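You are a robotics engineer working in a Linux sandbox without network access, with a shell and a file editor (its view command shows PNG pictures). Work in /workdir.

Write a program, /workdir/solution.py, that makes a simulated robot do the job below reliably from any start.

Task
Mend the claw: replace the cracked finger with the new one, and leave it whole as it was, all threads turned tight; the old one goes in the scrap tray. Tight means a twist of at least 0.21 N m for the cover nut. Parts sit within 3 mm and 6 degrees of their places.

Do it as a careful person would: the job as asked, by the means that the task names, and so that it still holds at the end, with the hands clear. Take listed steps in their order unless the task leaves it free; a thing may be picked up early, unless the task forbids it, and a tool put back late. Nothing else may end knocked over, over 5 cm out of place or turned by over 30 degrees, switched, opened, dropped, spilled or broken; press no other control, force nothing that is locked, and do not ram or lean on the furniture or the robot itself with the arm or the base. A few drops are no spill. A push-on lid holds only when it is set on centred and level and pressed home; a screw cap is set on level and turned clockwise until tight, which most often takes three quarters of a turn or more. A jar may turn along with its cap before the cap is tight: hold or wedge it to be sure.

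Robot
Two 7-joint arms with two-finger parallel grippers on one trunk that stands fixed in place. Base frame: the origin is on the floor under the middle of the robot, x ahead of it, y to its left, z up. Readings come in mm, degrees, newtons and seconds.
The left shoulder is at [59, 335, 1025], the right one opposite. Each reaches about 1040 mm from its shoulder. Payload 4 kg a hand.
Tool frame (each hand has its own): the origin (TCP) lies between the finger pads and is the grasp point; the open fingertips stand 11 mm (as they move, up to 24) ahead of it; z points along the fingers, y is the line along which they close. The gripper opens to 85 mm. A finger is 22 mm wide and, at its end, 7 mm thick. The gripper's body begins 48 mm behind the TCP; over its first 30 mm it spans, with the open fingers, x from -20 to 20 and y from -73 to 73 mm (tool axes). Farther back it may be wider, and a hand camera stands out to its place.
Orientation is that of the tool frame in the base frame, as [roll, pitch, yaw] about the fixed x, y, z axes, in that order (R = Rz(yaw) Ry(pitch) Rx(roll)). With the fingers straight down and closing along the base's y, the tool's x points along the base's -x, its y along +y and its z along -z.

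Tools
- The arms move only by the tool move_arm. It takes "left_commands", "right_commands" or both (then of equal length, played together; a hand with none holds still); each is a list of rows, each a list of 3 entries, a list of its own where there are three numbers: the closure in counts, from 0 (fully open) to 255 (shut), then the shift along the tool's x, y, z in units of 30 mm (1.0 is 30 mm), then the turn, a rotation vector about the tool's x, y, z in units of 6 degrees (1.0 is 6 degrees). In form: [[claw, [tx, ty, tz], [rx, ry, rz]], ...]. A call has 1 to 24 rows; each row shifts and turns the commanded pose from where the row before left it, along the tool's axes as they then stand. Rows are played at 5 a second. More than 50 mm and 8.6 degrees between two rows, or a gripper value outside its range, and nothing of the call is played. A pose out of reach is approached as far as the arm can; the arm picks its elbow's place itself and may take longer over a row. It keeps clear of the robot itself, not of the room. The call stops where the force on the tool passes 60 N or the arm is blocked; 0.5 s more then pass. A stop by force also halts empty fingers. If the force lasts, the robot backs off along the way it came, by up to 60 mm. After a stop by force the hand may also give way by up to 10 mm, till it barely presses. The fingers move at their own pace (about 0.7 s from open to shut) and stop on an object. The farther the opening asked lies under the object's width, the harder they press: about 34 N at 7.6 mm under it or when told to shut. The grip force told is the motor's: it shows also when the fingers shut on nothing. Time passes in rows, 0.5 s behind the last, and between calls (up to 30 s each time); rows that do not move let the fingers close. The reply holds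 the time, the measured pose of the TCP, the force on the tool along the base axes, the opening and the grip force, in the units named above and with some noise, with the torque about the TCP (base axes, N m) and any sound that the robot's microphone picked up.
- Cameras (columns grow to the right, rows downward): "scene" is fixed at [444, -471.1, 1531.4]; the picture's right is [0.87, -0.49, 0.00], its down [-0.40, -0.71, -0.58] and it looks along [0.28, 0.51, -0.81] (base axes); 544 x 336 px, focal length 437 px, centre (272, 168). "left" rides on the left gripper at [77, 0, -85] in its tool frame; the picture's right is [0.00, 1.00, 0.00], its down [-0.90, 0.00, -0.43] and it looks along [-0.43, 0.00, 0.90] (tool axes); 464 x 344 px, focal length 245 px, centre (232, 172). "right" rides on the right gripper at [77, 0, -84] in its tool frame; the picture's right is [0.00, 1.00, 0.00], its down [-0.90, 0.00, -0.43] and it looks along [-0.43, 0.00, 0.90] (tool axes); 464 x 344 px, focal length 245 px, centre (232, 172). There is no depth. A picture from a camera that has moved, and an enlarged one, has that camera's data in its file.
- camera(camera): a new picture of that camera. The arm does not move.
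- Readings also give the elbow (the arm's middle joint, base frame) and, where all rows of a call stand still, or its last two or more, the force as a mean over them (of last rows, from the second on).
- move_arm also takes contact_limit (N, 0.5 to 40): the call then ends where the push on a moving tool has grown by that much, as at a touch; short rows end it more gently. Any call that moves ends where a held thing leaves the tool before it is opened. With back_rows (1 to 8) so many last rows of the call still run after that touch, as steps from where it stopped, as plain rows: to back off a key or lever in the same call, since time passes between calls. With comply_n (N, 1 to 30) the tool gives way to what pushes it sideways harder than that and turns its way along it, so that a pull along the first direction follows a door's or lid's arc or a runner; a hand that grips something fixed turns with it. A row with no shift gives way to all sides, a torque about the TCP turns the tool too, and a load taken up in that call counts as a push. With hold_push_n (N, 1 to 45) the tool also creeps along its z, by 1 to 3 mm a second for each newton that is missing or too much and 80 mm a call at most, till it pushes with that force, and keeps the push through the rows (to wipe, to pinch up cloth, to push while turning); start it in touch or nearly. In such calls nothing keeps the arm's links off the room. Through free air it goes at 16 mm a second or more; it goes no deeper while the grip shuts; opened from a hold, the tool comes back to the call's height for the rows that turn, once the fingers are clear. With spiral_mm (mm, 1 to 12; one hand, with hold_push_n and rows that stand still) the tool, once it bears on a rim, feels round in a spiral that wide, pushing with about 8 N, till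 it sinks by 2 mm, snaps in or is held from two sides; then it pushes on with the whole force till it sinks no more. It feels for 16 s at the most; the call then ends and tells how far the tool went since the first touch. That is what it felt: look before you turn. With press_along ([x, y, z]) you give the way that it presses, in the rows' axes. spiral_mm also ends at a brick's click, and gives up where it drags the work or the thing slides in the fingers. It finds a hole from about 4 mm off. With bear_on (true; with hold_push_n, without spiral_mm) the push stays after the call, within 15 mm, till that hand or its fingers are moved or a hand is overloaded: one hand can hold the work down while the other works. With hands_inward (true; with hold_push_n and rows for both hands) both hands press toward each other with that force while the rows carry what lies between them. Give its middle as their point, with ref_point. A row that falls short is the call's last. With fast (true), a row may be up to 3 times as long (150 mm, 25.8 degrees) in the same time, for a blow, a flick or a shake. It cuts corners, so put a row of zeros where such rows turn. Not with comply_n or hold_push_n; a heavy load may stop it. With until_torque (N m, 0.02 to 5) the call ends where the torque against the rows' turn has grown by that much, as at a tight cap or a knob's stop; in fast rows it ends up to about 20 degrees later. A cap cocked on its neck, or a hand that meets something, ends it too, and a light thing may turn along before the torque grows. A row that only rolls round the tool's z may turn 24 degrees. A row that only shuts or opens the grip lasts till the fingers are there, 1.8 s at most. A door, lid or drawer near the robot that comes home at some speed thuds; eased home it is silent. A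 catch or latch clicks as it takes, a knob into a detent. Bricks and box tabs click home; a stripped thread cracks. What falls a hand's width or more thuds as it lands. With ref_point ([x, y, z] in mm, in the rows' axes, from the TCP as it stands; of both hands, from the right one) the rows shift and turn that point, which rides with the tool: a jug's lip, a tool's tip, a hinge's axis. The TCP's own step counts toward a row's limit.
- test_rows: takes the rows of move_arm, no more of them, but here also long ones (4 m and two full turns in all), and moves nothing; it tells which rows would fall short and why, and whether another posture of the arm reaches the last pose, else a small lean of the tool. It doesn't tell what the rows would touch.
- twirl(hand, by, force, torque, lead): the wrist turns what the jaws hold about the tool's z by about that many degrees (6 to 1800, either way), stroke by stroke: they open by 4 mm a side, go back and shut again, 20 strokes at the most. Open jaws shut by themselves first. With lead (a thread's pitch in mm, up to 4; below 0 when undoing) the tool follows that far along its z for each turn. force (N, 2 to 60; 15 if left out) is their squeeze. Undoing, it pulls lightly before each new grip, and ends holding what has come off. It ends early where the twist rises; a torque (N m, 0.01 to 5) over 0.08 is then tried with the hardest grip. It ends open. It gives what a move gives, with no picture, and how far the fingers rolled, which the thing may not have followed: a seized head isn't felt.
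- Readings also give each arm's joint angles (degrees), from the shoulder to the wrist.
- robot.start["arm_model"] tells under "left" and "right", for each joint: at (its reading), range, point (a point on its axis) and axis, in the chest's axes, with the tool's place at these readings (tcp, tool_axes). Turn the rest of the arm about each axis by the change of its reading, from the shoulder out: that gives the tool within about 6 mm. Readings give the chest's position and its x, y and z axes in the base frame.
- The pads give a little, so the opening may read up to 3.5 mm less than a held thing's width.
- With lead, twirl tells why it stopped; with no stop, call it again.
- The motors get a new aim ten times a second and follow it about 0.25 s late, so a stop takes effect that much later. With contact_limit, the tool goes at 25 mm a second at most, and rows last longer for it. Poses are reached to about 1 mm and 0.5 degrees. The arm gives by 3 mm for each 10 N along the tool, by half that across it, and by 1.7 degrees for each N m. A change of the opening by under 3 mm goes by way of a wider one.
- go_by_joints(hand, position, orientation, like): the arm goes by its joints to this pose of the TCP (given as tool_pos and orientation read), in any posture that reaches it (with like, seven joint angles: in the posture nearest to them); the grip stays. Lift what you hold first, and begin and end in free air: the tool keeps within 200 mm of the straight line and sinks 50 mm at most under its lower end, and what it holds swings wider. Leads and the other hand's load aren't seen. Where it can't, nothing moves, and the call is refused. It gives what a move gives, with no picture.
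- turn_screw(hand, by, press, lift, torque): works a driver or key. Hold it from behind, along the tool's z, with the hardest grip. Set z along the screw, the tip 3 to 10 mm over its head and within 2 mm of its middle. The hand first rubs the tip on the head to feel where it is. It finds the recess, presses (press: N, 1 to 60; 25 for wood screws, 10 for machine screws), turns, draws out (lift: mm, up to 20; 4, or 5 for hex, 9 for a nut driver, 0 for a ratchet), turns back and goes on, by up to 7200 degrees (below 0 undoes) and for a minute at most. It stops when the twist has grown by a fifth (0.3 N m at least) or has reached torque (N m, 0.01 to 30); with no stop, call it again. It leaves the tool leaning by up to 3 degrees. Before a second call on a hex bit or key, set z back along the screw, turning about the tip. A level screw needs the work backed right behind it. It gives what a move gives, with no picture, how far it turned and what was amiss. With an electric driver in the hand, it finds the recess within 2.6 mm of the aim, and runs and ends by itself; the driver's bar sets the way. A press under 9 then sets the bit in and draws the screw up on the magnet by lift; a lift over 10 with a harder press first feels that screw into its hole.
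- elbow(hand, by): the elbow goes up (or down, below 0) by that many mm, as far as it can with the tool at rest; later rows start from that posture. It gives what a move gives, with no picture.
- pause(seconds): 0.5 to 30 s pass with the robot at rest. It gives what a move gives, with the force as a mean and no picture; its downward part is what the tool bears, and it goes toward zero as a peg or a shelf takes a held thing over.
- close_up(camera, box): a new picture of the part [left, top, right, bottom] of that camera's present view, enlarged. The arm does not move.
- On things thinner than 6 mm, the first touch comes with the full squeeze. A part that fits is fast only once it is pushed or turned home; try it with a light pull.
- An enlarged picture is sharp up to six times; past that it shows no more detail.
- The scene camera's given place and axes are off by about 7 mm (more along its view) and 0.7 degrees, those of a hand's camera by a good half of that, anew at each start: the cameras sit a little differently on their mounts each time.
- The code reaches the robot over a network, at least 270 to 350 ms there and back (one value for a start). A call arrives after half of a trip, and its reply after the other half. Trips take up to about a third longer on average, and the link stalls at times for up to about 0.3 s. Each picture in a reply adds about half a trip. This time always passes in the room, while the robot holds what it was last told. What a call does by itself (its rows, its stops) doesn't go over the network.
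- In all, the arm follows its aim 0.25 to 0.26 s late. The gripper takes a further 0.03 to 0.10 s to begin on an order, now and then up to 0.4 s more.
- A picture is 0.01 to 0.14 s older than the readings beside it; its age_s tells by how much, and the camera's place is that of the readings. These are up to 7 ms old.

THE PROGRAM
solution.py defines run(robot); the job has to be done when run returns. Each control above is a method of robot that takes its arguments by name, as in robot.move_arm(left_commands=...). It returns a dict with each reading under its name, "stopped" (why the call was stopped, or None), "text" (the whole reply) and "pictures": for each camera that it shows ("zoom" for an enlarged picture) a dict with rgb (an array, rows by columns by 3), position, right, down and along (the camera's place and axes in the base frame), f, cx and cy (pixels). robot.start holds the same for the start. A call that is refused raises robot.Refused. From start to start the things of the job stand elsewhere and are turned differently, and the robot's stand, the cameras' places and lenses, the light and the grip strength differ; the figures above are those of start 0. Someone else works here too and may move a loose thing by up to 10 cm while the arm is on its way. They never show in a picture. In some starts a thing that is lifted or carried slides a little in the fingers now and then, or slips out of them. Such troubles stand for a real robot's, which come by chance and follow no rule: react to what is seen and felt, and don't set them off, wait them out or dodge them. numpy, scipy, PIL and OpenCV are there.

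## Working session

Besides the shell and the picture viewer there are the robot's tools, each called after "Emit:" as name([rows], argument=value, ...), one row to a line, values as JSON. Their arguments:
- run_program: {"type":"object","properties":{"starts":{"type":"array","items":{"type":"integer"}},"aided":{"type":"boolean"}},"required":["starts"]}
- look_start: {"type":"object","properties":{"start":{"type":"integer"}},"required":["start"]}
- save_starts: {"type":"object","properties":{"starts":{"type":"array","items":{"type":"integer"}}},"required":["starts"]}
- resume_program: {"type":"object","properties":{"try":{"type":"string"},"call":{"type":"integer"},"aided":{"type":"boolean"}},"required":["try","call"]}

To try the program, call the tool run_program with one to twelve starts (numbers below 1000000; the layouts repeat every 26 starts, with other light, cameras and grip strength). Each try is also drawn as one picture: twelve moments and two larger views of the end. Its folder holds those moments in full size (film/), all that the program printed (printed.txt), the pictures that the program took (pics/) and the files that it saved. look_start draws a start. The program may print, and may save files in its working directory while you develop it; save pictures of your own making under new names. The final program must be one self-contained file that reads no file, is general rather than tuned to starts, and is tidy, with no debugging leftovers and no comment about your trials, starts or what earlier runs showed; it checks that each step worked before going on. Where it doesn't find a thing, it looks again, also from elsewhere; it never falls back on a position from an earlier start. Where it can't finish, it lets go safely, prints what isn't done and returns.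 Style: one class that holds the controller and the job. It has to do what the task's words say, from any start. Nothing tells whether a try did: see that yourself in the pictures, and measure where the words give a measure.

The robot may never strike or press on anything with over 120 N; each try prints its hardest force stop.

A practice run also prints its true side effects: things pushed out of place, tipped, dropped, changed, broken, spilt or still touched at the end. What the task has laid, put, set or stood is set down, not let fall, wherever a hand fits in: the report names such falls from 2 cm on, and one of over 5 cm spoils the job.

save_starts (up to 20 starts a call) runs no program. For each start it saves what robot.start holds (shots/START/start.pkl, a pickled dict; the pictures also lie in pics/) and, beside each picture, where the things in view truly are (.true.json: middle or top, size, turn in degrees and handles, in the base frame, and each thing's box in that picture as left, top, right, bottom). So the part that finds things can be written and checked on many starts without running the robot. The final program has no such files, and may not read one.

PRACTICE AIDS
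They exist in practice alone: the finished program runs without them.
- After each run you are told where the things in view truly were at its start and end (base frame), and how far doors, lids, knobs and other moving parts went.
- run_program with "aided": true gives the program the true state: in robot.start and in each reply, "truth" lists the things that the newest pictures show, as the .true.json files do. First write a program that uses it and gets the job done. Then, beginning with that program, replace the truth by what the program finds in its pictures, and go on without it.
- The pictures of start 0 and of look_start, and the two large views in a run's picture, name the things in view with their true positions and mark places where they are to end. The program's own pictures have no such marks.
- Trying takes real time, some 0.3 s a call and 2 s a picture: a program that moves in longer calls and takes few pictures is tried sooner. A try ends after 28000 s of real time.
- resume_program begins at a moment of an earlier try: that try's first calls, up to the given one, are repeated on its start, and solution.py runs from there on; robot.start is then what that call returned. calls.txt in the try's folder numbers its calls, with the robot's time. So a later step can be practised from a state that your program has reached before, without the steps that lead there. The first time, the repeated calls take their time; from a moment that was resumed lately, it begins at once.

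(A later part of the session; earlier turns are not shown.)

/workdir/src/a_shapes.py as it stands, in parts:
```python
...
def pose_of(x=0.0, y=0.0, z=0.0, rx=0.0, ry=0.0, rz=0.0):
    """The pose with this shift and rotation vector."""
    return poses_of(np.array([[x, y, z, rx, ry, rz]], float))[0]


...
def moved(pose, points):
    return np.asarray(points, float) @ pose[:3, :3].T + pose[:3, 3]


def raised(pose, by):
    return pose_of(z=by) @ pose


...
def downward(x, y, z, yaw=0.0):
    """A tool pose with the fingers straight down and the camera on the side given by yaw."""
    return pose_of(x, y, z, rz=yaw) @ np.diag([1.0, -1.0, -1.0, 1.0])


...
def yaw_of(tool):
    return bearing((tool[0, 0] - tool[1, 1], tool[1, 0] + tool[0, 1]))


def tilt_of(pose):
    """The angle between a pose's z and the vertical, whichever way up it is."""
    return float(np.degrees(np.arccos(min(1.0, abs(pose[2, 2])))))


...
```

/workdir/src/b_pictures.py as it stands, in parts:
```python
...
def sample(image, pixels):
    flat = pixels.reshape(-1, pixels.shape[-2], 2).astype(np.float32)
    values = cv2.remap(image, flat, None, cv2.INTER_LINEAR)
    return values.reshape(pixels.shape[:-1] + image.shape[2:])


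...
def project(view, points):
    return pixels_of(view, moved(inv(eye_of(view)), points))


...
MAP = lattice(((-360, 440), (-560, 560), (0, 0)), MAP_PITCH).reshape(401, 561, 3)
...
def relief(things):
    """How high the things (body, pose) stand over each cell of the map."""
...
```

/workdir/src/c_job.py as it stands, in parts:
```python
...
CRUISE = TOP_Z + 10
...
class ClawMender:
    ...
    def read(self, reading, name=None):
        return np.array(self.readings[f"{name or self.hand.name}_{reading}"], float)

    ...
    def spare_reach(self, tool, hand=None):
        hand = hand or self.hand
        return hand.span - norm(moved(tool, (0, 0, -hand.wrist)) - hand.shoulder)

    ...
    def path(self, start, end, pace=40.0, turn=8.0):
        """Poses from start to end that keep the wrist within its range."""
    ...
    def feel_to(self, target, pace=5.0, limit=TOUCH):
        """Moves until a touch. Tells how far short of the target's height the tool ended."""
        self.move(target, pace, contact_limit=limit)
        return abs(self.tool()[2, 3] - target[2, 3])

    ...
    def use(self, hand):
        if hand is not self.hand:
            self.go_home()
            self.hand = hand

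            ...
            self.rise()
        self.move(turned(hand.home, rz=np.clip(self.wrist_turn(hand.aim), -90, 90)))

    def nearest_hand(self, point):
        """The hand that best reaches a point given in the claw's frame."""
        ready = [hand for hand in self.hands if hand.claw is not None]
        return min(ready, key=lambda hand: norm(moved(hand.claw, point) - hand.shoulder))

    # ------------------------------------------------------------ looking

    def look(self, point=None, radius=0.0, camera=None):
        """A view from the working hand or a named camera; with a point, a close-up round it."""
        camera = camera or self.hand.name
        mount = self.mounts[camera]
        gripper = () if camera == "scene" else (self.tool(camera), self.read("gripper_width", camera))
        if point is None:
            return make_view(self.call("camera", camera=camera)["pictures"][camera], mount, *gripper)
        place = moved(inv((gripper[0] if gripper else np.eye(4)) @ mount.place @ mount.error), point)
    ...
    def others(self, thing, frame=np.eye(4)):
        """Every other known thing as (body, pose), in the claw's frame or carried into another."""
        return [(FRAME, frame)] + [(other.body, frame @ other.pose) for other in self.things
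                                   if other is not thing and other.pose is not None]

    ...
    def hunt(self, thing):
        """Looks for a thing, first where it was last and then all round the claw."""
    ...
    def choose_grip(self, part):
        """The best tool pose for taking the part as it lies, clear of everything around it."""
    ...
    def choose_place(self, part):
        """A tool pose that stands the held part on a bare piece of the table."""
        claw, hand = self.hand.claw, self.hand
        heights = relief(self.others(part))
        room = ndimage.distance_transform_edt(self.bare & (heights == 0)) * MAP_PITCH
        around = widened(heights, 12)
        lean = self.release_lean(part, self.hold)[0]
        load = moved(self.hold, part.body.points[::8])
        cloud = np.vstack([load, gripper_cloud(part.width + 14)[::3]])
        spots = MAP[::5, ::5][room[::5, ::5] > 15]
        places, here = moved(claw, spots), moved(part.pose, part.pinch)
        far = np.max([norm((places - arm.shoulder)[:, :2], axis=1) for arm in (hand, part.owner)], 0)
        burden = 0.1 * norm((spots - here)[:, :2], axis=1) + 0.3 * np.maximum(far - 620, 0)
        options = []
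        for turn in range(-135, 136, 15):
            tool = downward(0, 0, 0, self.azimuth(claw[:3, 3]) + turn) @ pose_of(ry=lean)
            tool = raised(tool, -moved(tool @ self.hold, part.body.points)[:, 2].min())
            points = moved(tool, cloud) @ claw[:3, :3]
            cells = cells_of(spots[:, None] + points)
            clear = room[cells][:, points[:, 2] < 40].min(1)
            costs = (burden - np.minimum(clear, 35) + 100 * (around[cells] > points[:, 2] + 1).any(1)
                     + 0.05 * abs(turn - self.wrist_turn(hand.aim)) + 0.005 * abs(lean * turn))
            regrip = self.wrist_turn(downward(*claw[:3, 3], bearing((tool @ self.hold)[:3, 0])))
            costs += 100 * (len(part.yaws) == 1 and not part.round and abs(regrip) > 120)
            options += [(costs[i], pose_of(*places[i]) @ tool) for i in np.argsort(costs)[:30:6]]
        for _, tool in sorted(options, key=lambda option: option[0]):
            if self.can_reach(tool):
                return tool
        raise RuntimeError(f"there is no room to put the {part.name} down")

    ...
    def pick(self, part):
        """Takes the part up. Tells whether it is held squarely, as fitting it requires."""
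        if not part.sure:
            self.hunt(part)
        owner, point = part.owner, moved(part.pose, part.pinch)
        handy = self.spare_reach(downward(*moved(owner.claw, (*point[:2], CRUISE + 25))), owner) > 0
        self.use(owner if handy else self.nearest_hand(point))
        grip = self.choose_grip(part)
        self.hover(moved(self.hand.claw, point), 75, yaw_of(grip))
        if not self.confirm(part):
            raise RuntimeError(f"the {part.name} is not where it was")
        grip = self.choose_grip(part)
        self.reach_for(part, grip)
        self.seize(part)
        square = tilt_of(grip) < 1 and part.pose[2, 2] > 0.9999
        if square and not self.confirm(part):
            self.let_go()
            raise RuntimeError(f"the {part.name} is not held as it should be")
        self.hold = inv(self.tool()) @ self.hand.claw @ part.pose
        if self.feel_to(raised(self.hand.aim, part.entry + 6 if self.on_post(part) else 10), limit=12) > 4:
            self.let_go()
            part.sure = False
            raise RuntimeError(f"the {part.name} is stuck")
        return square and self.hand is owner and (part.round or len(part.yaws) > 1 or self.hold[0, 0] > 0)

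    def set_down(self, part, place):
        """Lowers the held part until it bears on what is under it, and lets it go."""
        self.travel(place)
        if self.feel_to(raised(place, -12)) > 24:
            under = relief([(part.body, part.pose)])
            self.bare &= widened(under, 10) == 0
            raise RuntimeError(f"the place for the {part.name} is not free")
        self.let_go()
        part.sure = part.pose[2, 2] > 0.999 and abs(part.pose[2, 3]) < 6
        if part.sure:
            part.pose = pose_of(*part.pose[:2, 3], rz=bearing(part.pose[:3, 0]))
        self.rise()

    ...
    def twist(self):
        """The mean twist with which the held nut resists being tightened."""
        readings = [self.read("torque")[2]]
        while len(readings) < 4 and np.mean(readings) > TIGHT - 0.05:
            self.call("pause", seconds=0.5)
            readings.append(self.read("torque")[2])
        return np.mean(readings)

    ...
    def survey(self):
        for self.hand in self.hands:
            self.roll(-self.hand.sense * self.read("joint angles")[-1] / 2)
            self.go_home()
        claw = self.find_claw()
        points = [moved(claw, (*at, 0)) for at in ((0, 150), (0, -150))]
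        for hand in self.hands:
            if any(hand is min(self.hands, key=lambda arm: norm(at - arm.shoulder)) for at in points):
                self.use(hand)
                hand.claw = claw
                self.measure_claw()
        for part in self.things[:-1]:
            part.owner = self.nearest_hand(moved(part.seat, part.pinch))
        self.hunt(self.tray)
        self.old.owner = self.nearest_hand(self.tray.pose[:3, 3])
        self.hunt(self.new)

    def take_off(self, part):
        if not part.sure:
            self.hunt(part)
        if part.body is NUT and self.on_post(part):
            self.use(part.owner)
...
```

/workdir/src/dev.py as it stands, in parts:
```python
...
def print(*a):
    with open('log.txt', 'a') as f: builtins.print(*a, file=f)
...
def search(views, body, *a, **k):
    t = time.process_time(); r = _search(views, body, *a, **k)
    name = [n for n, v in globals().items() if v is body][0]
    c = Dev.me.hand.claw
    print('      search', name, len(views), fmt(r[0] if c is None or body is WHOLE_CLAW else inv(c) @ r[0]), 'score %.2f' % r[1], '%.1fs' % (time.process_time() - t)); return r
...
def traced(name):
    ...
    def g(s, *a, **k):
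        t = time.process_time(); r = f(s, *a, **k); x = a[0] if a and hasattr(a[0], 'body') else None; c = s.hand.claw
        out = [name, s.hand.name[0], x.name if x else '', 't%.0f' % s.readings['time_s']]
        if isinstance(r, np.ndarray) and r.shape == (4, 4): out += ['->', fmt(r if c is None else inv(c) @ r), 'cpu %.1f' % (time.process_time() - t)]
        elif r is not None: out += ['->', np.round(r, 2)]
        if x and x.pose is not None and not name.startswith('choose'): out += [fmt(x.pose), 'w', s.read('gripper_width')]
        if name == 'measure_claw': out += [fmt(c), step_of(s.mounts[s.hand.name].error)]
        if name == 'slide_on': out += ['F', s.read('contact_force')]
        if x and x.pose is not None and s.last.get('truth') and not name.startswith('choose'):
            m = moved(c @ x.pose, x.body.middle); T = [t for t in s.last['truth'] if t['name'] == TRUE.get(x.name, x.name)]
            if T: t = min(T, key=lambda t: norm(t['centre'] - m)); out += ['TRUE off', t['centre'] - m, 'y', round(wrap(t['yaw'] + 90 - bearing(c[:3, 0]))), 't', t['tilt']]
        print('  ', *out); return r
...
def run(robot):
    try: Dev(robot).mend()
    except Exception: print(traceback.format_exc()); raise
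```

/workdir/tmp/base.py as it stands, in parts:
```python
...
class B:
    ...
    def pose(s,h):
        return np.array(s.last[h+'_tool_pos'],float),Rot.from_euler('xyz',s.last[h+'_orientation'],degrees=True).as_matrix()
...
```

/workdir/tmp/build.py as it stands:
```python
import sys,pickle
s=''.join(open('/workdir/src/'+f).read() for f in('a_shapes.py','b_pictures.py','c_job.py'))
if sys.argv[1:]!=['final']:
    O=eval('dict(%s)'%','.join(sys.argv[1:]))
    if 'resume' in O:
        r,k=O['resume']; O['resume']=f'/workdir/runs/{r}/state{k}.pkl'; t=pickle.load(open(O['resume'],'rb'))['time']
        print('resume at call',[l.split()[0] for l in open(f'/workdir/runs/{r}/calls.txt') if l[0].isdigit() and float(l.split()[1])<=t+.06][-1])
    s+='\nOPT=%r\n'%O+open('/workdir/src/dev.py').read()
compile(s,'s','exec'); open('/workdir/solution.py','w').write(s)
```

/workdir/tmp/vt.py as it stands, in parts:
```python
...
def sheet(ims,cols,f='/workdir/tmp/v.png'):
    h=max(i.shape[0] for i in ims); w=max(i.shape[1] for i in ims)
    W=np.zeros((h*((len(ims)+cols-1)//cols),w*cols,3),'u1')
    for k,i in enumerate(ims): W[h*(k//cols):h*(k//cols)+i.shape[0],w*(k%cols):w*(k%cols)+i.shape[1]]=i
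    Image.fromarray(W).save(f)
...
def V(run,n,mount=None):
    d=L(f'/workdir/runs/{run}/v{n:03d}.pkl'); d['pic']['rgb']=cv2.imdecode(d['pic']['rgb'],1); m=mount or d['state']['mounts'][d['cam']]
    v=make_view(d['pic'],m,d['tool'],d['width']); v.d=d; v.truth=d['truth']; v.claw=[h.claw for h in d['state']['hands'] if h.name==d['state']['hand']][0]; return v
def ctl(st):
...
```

```bash
cd /workdir && sed -i "s/np.round(r, 2)\]/round(float(r), 2)]/; s/print(traceback.format_exc()); raise/print(traceback.format_exc()[-900:])/" src/dev.py && python tmp/build.py && cat > tmp/t5.py <<'EOF'
exec(open('/workdir/tmp/vt.py').read())
v=V('013_start0',19); s=ctl(v.d['state']); s.call=lambda *a,**k:{'text':''}
s.tray.pose=pose_of(14,-141,0,rz=-3); s.new.pose=pose_of(28,118,0,rz=213)
for p in (*s.nuts,s.cover,s.collar,s.old,s.new):
    s.hand=p.owner; t=time.time(); g=s.choose_grip(p); t1=time.time(); s.hand.aim=g; s.hold=inv(g)@s.hand.claw@p.pose; s.held=p
    q=s.choose_place(p); s.held=None
    p.pose=inv(s.hand.claw)@q@s.hold; print(p.name,s.hand.name,(inv(s.hand.claw)@g)[:3,3],round(yaw_of(g)),round(tilt_of(g)),'->',p.pose[:3,3],round(yaw_of(q)),round(t1-t,1),round(time.time()-t1,1))
H=relief(s.others(None)); im=np.dstack([H*3,s.bare*120,s.bare*120]).astype('u1')[::-1,::-1]
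w=V('013_start0',3); o=sample(w.rgb,project(w,moved(w.claw,MAP))).astype('u1')[::-1,::-1]
s2=ctl(V('013_start11',12).d['state']); w=V('013_start11',4)
sheet([im,o,np.dstack([s2.bare*120]*3).astype('u1')[::-1,::-1],sample(w.rgb,project(w,moved(s2.hand.claw,MAP))).astype('u1')[::-1,::-1]],2)
EOF
python tmp/t5.py
```

```text
nut left [26.   56.   88.96] 0 0 -> [-50. 140.   0.] -17 0.0 0.7
nut right [ 26.   -56.    88.96] 0 0 -> [ -10. -280.    0.] 71 0.0 0.6
cover right [22.    0.   88.43] 90 0 -> [-130.79  107.2     0.  ] 71 0.0 0.6
collar right [ 0.  20.  68.5] 90 0 -> [ -90. -270.    0.] 86 0.0 0.6
cracked finger right [-50.    26.9   51.46] 3 0 -> [-96.3   35.26   0.  ] 41 0.0 0.6
new finger right [ 66.01 133.87  28.35] 36 25 -> [-81.76 218.85  -0.  ] 101 0.0 0.6
```

View /workdir/tmp/v.png

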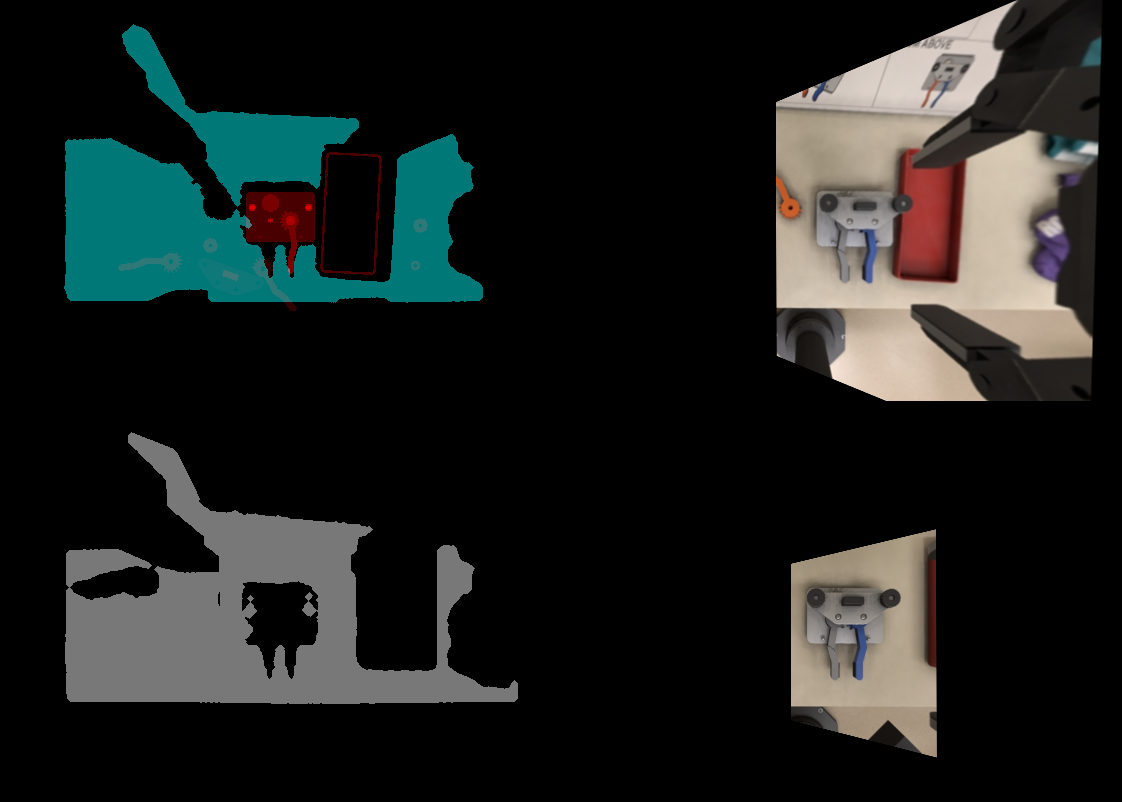

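```bash
cd /workdir && cat > tmp/ed.py <<'EOF'
def edit(f,*pairs):
    f='/workdir/src/'+f; s=open(f).read()
    for a,b in zip(pairs[::2],pairs[1::2]):
        assert s.count(a)==1,(s.count(a),a); s=s.replace(a,b)
    open(f,'w').write(s)
def redo(f,name,text):
    "replace the def of this name (up to the next def/comment at the same depth)"
    import re
    f='/workdir/src/'+f; s=open(f).read()
    m=re.search(r'^( *)def %s\(.*?\n(?=\n+ {0,%d}(def |# --|@|class |[A-Z_]+[ ,]))'%(name,4 if '\n    def %s('%name in s else 0),s+'\n\ndef ',re.S|re.M); assert m,name
    s=s[:m.start()]+text.lstrip('\n')+s[m.end():] if text else s[:m.start()]+s[m.end():].lstrip('\n')
    open(f,'w').write(s)
EOF
python - <<'EOF'
import sys; sys.path.insert(0,'/workdir/tmp'); from ed import *
edit('c_job.py','''        owner, point = part.owner, moved(part.pose, part.pinch)
        handy = self.spare_reach(downward(*moved(owner.claw, (*point[:2], CRUISE + 25))), owner) > 0
        self.use(owner if handy else self.nearest_hand(point))
''','''        owner, point = part.owner, moved(part.pose, part.pinch)
        self.use(self.hand_for(point, owner))
''','''    # ------------------------------------------------------------ looking
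''','''    def hand_for(self, point, favourite):
        """The favourite hand if it can work upright over the point, or else the nearest one."""
        above = downward(*moved(favourite.claw, (*point[:2], CRUISE + 30)))
        return favourite if self.spare_reach(above, favourite) > 0 else self.nearest_hand(point)

    # ------------------------------------------------------------ looking
''','''        for part in self.things[:-1]:
            part.owner = self.nearest_hand(moved(part.seat, part.pinch))
        self.hunt(self.tray)
        self.old.owner = self.nearest_hand(self.tray.pose[:3, 3])
        self.hunt(self.new)
''','''        self.hunt(self.tray)
        self.hunt(self.new)
        for part in self.things[:-1]:
            part.owner = self.nearest_hand(moved(part.seat, part.pinch))
        for part in (self.cover, self.collar, self.new):
            part.owner = self.hand_for(moved(part.seat, part.pinch), self.nearest_hand(self.new.pose[:3, 3]))
        self.old.owner = self.nearest_hand(self.tray.pose[:3, 3])
''','0.3 * np.maximum(far - 620, 0)','0.25 * np.maximum(far - 630, 0)','burden - np.minimum(clear, 35)','burden - 2 * np.minimum(clear, 35)',
'''        if self.feel_to(raised(place, -12)) > 24:
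''','''        if not 2 < self.feel_to(raised(place, -12)) < 24:
''')
EOF
python tmp/build.py
```

```text
(no output)
```

Emit:
run_program(starts=[0,11,8,16], aided=true)

```text
start 0: the program ran to its end; ended at 939 s after 385 calls; force stops 0; side effects: none; picture: runs/014_start0/film.png
truly, at the start (base frame, mm): blue finger middle [622.0, -58.0, 772.0], turned -90.0 degrees; new finger middle [727.0, 103.0, 748.0], turned 123.0 degrees; brass collar middle [666.0, -20.0, 788.0], turned -90.0 degrees; brass collar middle [666.0, -60.0, 788.0], turned -90.0 degrees; claw cover middle [679.0, -40.0, 807.0], turned -90.0 degrees; cover nut middle [692.0, 16.0, 809.0], turned -90.0 degrees; cover nut middle [692.0, -96.0, 809.0], turned -90.0 degrees; cracked finger middle [624.0, -23.0, 772.0], turned -90.0 degrees; scrap top [679.0, -181.0, 744.0], turned -93.0 degrees; scrap tray middle [679.0, -181.0, 752.0], turned -93.0 degrees
truly, at the end (base frame, mm): pinion middle [701.0, -20.0, 772.0], turned -75.0 degrees; blue finger middle [622.0, -58.0, 772.0], turned -90.0 degrees; new finger middle [624.0, -23.0, 772.0], turned -90.0 degrees; brass collar middle [666.0, -60.0, 788.0], turned -90.0 degrees; claw cover middle [680.0, -40.0, 807.0], turned -90.0 degrees; cover nut middle [692.0, 16.0, 809.0], turned -80.0 degrees; cover nut middle [692.0, -96.0, 809.0], turned -159.0 degrees; cracked finger middle [680.0, -181.0, 752.0], turned -93.0 degrees; scrap top [679.0, -181.0, 744.0], turned -93.0 degrees; door middle [100.0, 522.0, 999.0], turned to 0.0 degrees (shut 0.0, open 100.0); scrap tray middle [679.0, -181.0, 752.0], turned -93.0 degrees
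truly, parts that move: door turns from 0 (shut) to 100 (open) degrees: 0 at the start, 0 to 0 on the way, 0 at the end

start 11: the program ran to its end; ended at 791 s after 370 calls; force stops 0; side effects: none; picture: runs/014_start11/film.png
truly, at the start (base frame, mm): blue finger middle [364.0, -516.0, 772.0], turned -135.0 degrees; new finger middle [681.0, -358.0, 748.0], turned 145.0 degrees; brass collar middle [393.0, -549.0, 788.0], turned -135.0 degrees; claw cover middle [416.0, -544.0, 807.0], turned -135.0 degrees; cover nut middle [465.0, -513.0, 809.0], turned -135.0 degrees; cover nut middle [386.0, -593.0, 809.0], turned -135.0 degrees; cracked finger middle [390.0, -493.0, 772.0], turned -135.0 degrees; scrap top [274.0, -713.0, 744.0], turned -135.0 degrees; door lever middle [609.0, 59.0, 1021.0], turned to -0.0 degrees (shut 0.0, open 40.0); door middle [404.0, 263.0, 999.0], turned to 0.0 degrees (shut 0.0, open 100.0); scrap tray middle [274.0, -713.0, 752.0], turned -135.0 degrees; leaflet middle [571.0, -801.0, 873.0], turned -141.0 degrees
truly, at the end (base frame, mm): pinion middle [446.0, -545.0, 772.0], turned -118.0 degrees; blue finger middle [363.0, -517.0, 772.0], turned -134.0 degrees; new finger middle [391.0, -492.0, 772.0], turned -136.0 degrees; brass collar middle [393.0, -549.0, 788.0], turned -134.0 degrees; claw cover middle [417.0, -544.0, 807.0], turned -135.0 degrees; cover nut middle [465.0, -513.0, 809.0], turned -179.0 degrees; cover nut middle [386.0, -593.0, 809.0], turned -134.0 degrees; cracked finger middle [277.0, -712.0, 752.0], turned -135.0 degrees; scrap top [274.0, -713.0, 744.0], turned -135.0 degrees; door middle [404.0, 263.0, 999.0], turned to 0.0 degrees (shut 0.0, open 100.0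); door lever middle [609.0, 59.0, 1021.0], turned to -0.0 degrees (shut 0.0, open 40.0); scrap tray middle [274.0, -713.0, 752.0], turned -135.0 degrees; leaflet middle [571.0, -801.0, 873.0], turned -141.0 degrees
truly, parts that move: door lever turns from 0 (shut) to 40 (open) degrees: -0 at the start, -0 to -0 on the way, -0 at the end; door turns from 0 (shut) to 100 (open) degrees: 0 at the start, 0 to 0 on the way, 0 at the end

start 8: the program ran to its end; ended at 909 s after 391 calls; force stops 0; side effects: none; picture: runs/014_start8/film.png
truly, at the start (base frame, mm): blue finger middle [622.0, -8.0, 772.0], turned -90.0 degrees; new finger middle [821.0, -21.0, 748.0], turned 37.0 degrees; brass collar middle [666.0, 30.0, 788.0], turned -90.0 degrees; brass collar middle [666.0, -10.0, 788.0], turned -90.0 degrees; claw cover middle [679.0, 10.0, 807.0], turned -90.0 degrees; cover nut middle [692.0, 66.0, 809.0], turned -90.0 degrees; cover nut middle [692.0, -46.0, 809.0], turned -90.0 degrees; cracked finger middle [624.0, 27.0, 772.0], turned -90.0 degrees; scrap top [698.0, -210.0, 744.0], turned -90.0 degrees; scrap tray middle [698.0, -210.0, 752.0], turned -90.0 degrees; purple t-shirt middle [662.0, -454.0, 764.0], its own corners (two of the hem, then the upper outer ends) [[594.0, -465.0, 741.0], [619.0, -462.0, 742.0], [695.0, -499.0, 741.0], [587.0, -345.0, 741.0]], the middle of its top edge [708.0, -404.0, 742.0], 20% lying open
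truly, at the end (base frame, mm): pinion middle [701.0, 30.0, 772.0], turned -75.0 degrees; blue finger middle [622.0, -8.0, 772.0], turned -90.0 degrees; new finger middle [624.0, 28.0, 772.0], turned -91.0 degrees; brass collar middle [666.0, 30.0, 788.0], turned -165.0 degrees; brass collar middle [666.0, -10.0, 788.0], turned -90.0 degrees; claw cover middle [679.0, 10.0, 807.0], turned -90.0 degrees; cover nut middle [692.0, 66.0, 809.0], turned -88.0 degrees; cover nut middle [692.0, -46.0, 809.0], turned -129.0 degrees; cracked finger middle [698.0, -209.0, 752.0], turned -90.0 degrees; scrap top [698.0, -210.0, 744.0], turned -90.0 degrees; purple t-shirt middle [662.0, -454.0, 764.0], its own corners (two of the hem, then the upper outer ends) [[594.0, -465.0, 741.0], [619.0, -462.0, 742.0], [695.0, -499.0, 741.0], [587.0, -345.0, 741.0]], the middle of its top edge [708.0, -404.0, 742.0], 20% lying open; scrap tray middle [698.0, -210.0, 752.0], turned -90.0 degrees; door middle [100.0, 572.0, 999.0], turned to 0.0 degrees (shut 0.0, open 100.0)
truly, parts that move: door turns from 0 (shut) to 100 (open) degrees: 0 at the start, 0 to 0 on the way, 0 at the end

start 16: the program ran to its end; ended at 829 s after 369 calls; force stops 0; side effects: none; picture: runs/014_start16/film.png
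truly, at the start (base frame, mm): blue finger middle [622.0, 399.0, 772.0], turned -45.0 degrees; new finger middle [465.0, 505.0, 748.0], turned -91.0 degrees; claw cover middle [650.0, 452.0, 807.0], turned -45.0 degrees; cover nut middle [619.0, 501.0, 809.0], turned -45.0 degrees; cover nut middle [699.0, 421.0, 809.0], turned -45.0 degrees; cracked finger middle [599.0, 425.0, 772.0], turned -45.0 degrees; scrap top [819.0, 310.0, 744.0], turned -45.0 degrees; door lever middle [47.0, 644.0, 1021.0], turned to -0.0 degrees (shut 0.0, open 40.0)
truly, at the end (base frame, mm): pinion middle [651.0, 482.0, 772.0], turned -31.0 degrees; blue finger middle [622.0, 399.0, 772.0], turned -45.0 degrees; new finger middle [599.0, 425.0, 772.0], turned -44.0 degrees; brass collar middle [626.0, 456.0, 788.0], turned -163.0 degrees; brass collar middle [655.0, 428.0, 788.0], turned -45.0 degrees; claw cover middle [650.0, 452.0, 807.0], turned -45.0 degrees; cover nut middle [619.0, 501.0, 809.0], turned -46.0 degrees; cover nut middle [699.0, 421.0, 809.0], turned -48.0 degrees; cracked finger middle [778.0, 289.0, 752.0], turned -45.0 degrees; scrap top [819.0, 310.0, 744.0], turned -45.0 degrees; door lever middle [47.0, 644.0, 1021.0], turned to -0.0 degrees (shut 0.0, open 40.0)
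truly, parts that move: door lever turns from 0 (shut) to 40 (open) degrees: -0 at the start, -0 to -0 on the way, -0 at the end
```

```bash
cd /workdir && for d in runs/014*; do echo $d; grep -v "^      [sl]" $d/log.txt | grep -v "^   " | grep -v "^== " | cut -c1-200; done
```

```text
runs/014_start0
The claw is mended.
runs/014_start11
Setback: the cracked finger slipped out of the fingers.
The claw is mended.
runs/014_start16
Setback: the collar slipped out of the fingers.
The claw is mended.
runs/014_start8
The claw is mended.
```

```bash
cd /workdir && cp -r src tmp/src_v1 && cat > tmp/lg.sh <<'EOF'
#!/bin/bash
# compact log: lg.sh run [from-step] [to-step]
awk -v a=${2:-1} -v b=${3:-99} '/^== step/{k=$3} k>=a&&k<=b' /workdir/runs/$1/log.txt | awk '/^      look/{v=$2;next} {print $0 (($1=="search")?" " v:"")}' | sed -e 's/^ *//; s/ t0\.0)/)/g; s/ cpu [0-9.]*//; s/ [0-9.]*s v/ v/; s/  */ /g; s/search //; s/score //; s/stopped in row [0-9]* ([a-z ]*): //; s/; the commanded.*//' | grep -v "mean force\|^twist.*-> 0\.[012]"
EOF
chmod +x tmp/lg.sh; tmp/lg.sh 014_start11 2
```

```text
== step 2 t 57.1
comes_off r t144 -> 0.0
comes_off r t159 -> 1.0
choose_place r nut t159 -> (-20.0 140.0 28.5 y150.3 t179.9)
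set_down r nut t170 (-19.7 140.9 0.0 y-73.4) w 39.7 TRUE off [-1.5 0.3 0.2] y 19 t 0
== step 3 t 169.9
comes_off r t256 -> 0.0
comes_off r t271 -> 1.0
choose_place r nut t271 -> (120.0 -70.0 28.7 y150.3 t179.9)
set_down r nut t282 (120.1 -70.0 0.0 y-58.8) w 37.0 TRUE off [-0.3 0.2 0.2] y 38 t 0
== step 4 t 281.9
choose_grip r cover t282 -> (22.0 0.0 88.4 y90.0 t180.0)
COVER 1 (-0.1 -0.3 56.0 y-0.1) 0.76 v016
confirm r cover t284 -> 1.0 (-0.1 -0.3 56.0 y-0.1) w 85.1 TRUE off [-0.7 -0.9 0.9] y 0 t 0
choose_grip r cover t284 -> (21.9 -0.3 88.4 y89.9 t180.0)
COVER 1 (0.1 -0.1 56.0 y-0.5) 0.47 v017
confirm r cover t289 -> 1.0 (0.1 -0.1 56.0 y-0.5) w 12.2 TRUE off [ 0. -0.8 0.9] y 0 t 0
pick r cover t292 -> 1.0 (0.7 -0.4 81.6 y-0.5 t0.1) w 12.2 TRUE off [-0.1 -1.1 0.3] y 0 t 0
choose_place r cover t292 -> (150.0 40.0 32.3 y75.3 t179.9)
set_down r cover t303 (128.5 46.4 0.0 y-15.1) w 23.3 TRUE off [-1. -0.9 -0.1] y -15 t 0
== step 5 t 302.6
choose_grip r collar t303 -> (0.0 20.0 68.5 y90.0 t180.0)
COLLAR 1 (0.1 20.3 40.0 y-0.0) 0.80 v018
confirm r collar t304 -> 1.0 (0.1 20.3 40.0 y-0.0) w 85.3 TRUE off [-1.2 -0.5 0.2] y 0 t 0
choose_grip r collar t304 -> (0.1 20.3 68.5 y90.0 t180.0)
COLLAR 1 (0.4 19.8 40.0 y0.0) 0.78 v019
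confirm r collar t310 -> 1.0 (0.4 19.8 40.0 y0.0) w 17.9 TRUE off [-0.1 -1. 0.2] y 0 t 0
pick r collar t313 -> 1.0 (-0.0 19.6 65.8 y0.0 t0.1) w 17.9 TRUE off [-0.6 -1. 0.4] y 0 t 0
choose_place r collar t313 -> (-90.0 100.0 27.9 y105.3 t180.0)
set_down r collar t324 (-90.0 100.6 0.0 y15.5) w 29.7 TRUE off [-0.3 -0.9 0.2] y 16 t 0
== step 6 t 323.8
choose_grip r cracked finger t324 -> (-50.0 26.9 51.5 y3.0 t180.0)
OLD_FINGER 1 (0.2 20.1 24.0 y-0.1) 0.50 v020
confirm r cracked finger t327 -> 1.0 (0.2 20.1 24.0 y-0.1) w 85.0 TRUE off [-0.7 -0.7 0.2] y 0 t 0
choose_grip r cracked finger t327 -> (-49.8 27.1 51.5 y2.9 t180.0)
OLD_FINGER 1 (0.3 20.3 24.0 y-0.6) 0.45 v021
confirm r cracked finger t334 -> 1.0 (0.3 20.3 24.0 y-0.6) w 14.5 TRUE off [-0.2 -0.1 0.2] y -1 t 0
pick r cracked finger t337 -> 1.0 (0.0 20.7 65.3 y-0.4 t0.1) w 14.5 TRUE off [-0.1 -0.4 -0.1] y 0 t 0
! the held thing left the tool
Setback: the cracked finger slipped out of the fingers.
OLD_FINGER 1 (24.4 -48.9 -17.7 y-6.9) 0.18 v022
OLD_FINGER 1 (-213.5 -45.9 -0.5 y-18.8) 0.12 v022
OLD_FINGER 1 (12.1 -461.1 6.4 y77.0) 0.17 v022
OLD_FINGER 1 (28.6 -111.2 0.8 y22.0) 0.45 v022
OLD_FINGER 1 (131.4 -475.2 -4.3 y89.4) 0.21 v022
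OLD_FINGER 2 (29.1 -112.8 0.7 y22.0 t5.0) 0.50 v024
examine r cracked finger t353 -> 1.0 (29.1 -112.8 0.7 y22.0 t5.0) w 84.9 TRUE off [-0.4 -0.1 -0.5] y 22 t 0
choose_grip r cracked finger t353 -> (-20.1 -124.6 27.3 y25.0 t180.0)
OLD_FINGER 1 (29.1 -112.8 0.6 y22.1 t5.0) 0.61 v025
confirm r cracked finger t357 -> 1.0 (29.1 -112.8 0.6 y22.1 t5.0) w 84.9 TRUE off [-0.4 -0.1 -0.5] y 22 t 0
choose_grip r cracked finger t357 -> (-20.1 -124.6 27.3 y25.1 t180.0)
pick r cracked finger t366 -> 0.0 (29.1 -112.9 11.5 y22.1 t5.0) w 14.0 TRUE off [-0.3 1. -0.4] y 22 t 0
set_down r cracked finger t378 (74.8 -216.2 6.3 y-0.0 t0.5) w 25.4 TRUE off [ 0.7 0.1 -1.7] y 0 t 0
TRAY 1 (32.5 -219.5 0.0 y0.0) 0.56 v026
confirm r tray t380 -> 1.0 (32.5 -219.5 0.0 y0.0) w 84.8 TRUE off [-1.6 -0.9 -0.3] y 0 t 0
OLD_FINGER 1 (75.7 -214.4 10.3 y0.5 t0.5) 0.56 v027
confirm r cracked finger t380 -> 1.0 (75.7 -214.4 10.3 y0.5 t0.5) w 84.8 TRUE off [-1. -0.3 -5.7] y 0 t 0
== step 7 t 379.8
choose_grip r new finger t380 -> (76.2 327.7 27.5 y-77.3 t180.0)
NEW_FINGER 1 (77.9 277.1 0.0 y-80.4) 0.56 v028
confirm r new finger t385 -> 1.0 (77.9 277.1 0.0 y-80.4) w 84.8 TRUE off [ 0.4 -0.7 0.2] y -80 t 0
choose_grip r new finger t385 -> (76.4 327.6 27.5 y-77.4 t180.0)
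NEW_FINGER 1 (76.8 277.2 0.0 y-81.5) 0.47 v029
confirm r new finger t392 -> 1.0 (76.8 277.2 0.0 y-81.5) w 14.6 TRUE off [ 0.4 -0.2 0.2] y -81 t 0
pick r new finger t394 -> 1.0 (76.9 277.5 9.8 y-81.5) w 14.6 TRUE off [ 0.1 -0.3 0.4] y -81 t 0
! the right tool went since the first touch: [1.5, 1.1, -0.1]
slide_on r new finger t428 (0.0 19.2 24.2 y-2.7 t0.5) w 14.6 F [-1. 0.9 0.8] TRUE off [-0.1 0.4 0.3] y -3 t 1
choose_grip r new finger t432 -> (-49.7 29.1 51.5 y0.5 t180.0)
straighten r new finger t443 (0.0 20.0 24.0 y-1.0) w 85.3 TRUE off [ 0.1 -0.3 0.2] y -1 t 0
== step 8 t 442.8
straighten r blue finger t444 (0.0 -20.0 24.0 y1.0) w 85.3 TRUE off [-1.3 -1.2 0.2] y 1 t 0
== step 9 t 444.3
choose_grip r collar t444 -> (-90.0 100.6 28.5 y30.0 t180.0)
COLLAR 1 (-89.7 100.4 0.0 y15.5) 0.68 v033
confirm r collar t447 -> 1.0 (-89.7 100.4 0.0 y15.5) w 85.3 TRUE off [-0.4 -0.6 0.2] y 16 t 0
choose_grip r collar t447 -> (-89.7 100.4 28.5 y30.0 t180.0)
COLLAR 1 (-90.5 100.8 0.0 y15.5) 0.89 v034
confirm r collar t455 -> 1.0 (-90.5 100.8 0.0 y15.5) w 18.4 TRUE off [-0.1 -0.4 0.2] y 16 t 0
pick r collar t457 -> 1.0 (-90.4 101.0 9.6 y15.5) w 18.4 TRUE off [-0.3 -0.5 0.6] y 16 t 0
slide_on r collar t464 (-0.4 20.2 40.1 y75.5 t0.2) w 18.4 F [-0.4 1.3 1.1] TRUE off [ 0.2 -0.8 0.1] y 76 t 0
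COLLAR 1 (0.2 20.5 40.0 y-0.0) 0.71 v035
confirm r collar t468 -> 1.0 (0.2 20.5 40.0 y-0.0) w 85.7 TRUE off [-0.5 -0.5 0.2] y 76 t 0
== step 10 t 468.4
choose_grip r cover t468 -> (149.7 40.7 32.4 y74.9 t180.0)
COVER 1 (128.6 45.6 0.0 y-14.8) 0.77 v036
confirm r cover t471 -> 1.0 (128.6 45.6 0.0 y-14.8) w 85.7 TRUE off [-0.6 -0.3 -0.1] y -15 t 0
choose_grip r cover t471 -> (149.9 40.0 32.4 y75.2 t180.0)
COVER 1 (128.5 46.0 0.0 y-14.8) 0.46 v037
confirm r cover t478 -> 1.0 (128.5 46.0 0.0 y-14.8) w 12.3 TRUE off [-0.7 -0.6 0.9] y -15 t 0
pick r cover t480 -> 1.0 (128.5 46.4 9.5 y-14.7) w 12.3 TRUE off [-1.1 -0.9 0.4] y -15 t 0
slide_on r cover t487 (-0.0 0.4 55.9 y-0.1 t0.2) w 12.3 F [-0.6 -0.6 -1.1] TRUE off [-0.2 -1.3 1. ] y 0 t 0
height_at r t494 -> 77.0
== step 11 t 493.7
choose_grip r nut t494 -> (120.1 -70.0 28.0 y-0.0 t180.0)
NUT 1 (119.8 -69.6 0.0 y-58.8) 0.79 v038
confirm r nut t497 -> 1.0 (119.8 -69.6 0.0 y-58.8) w 84.5 TRUE off [-0.3 -0.3 0.2] y 38 t 0
choose_grip r nut t497 -> (119.8 -69.6 28.0 y-0.0 t180.0)
NUT 1 (119.5 -68.6 0.0 y-58.8) 0.63 v039
confirm r nut t506 -> 1.0 (119.5 -68.6 0.0 y-58.8) w 27.3 TRUE off [-0.8 -1.2 0.2] y 38 t 0
pick r nut t507 -> 1.0 (119.3 -68.6 9.4 y-58.8) w 27.3 TRUE off [-0.7 -0.4 -0.2] y 38 t 0
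slide_on r nut t513 (25.9 -56.1 68.9 y-58.8) w 27.3 F [-0.1 1.4 0.9] TRUE off [-0.5 -1.2 0.3] y 37 t 0
! the torque grew by the amount asked
! the torque grew by the amount asked
twist r t639 -> 0.42
screw_down r nut t640 (26.0 -56.1 60.8 y-7.1 t0.1) w 37.2 TRUE off [-0.6 -1.2 0.4] y 1 t 0
height_at r t646 -> 76.8
== step 12 t 645.6
choose_grip r nut t646 -> (-19.7 140.9 28.0 y30.0 t180.0)
NUT 1 (-21.1 141.3 0.0 y-73.4) 0.81 v040
confirm r nut t650 -> 1.0 (-21.1 141.3 0.0 y-73.4) w 84.5 TRUE off [-0.8 -1. 0.2] y 19 t 0
choose_grip r nut t650 -> (-21.1 141.3 28.0 y30.0 t180.0)
NUT 1 (-21.1 141.5 0.0 y-73.4) 0.64 v041
confirm r nut t658 -> 1.0 (-21.1 141.5 0.0 y-73.4) w 27.7 TRUE off [ 0. -1.2 0.2] y 19 t 1
pick r nut t659 -> 1.0 (-21.0 142.0 10.1 y-73.4) w 27.7 TRUE off [-0.4 -1.5 0.1] y 19 t 1
slide_on r nut t667 (26.1 56.4 68.7 y-103.1 t0.1) w 27.0 F [ 0.7 -0.6 0.3] TRUE off [-1.2 -0.7 0.5] y -11 t 0
! the torque grew by the amount asked
twist r t782 -> 0.4
screw_down r nut t783 (25.0 55.1 61.2 y68.9 t0.4) w 37.3 TRUE off [ 0.5 -0.4 -0. ] y -44 t 0
height_at r t788 -> 76.9
== step 13 t 787.9
== step 14 t 789.1
The claw is mended.
```

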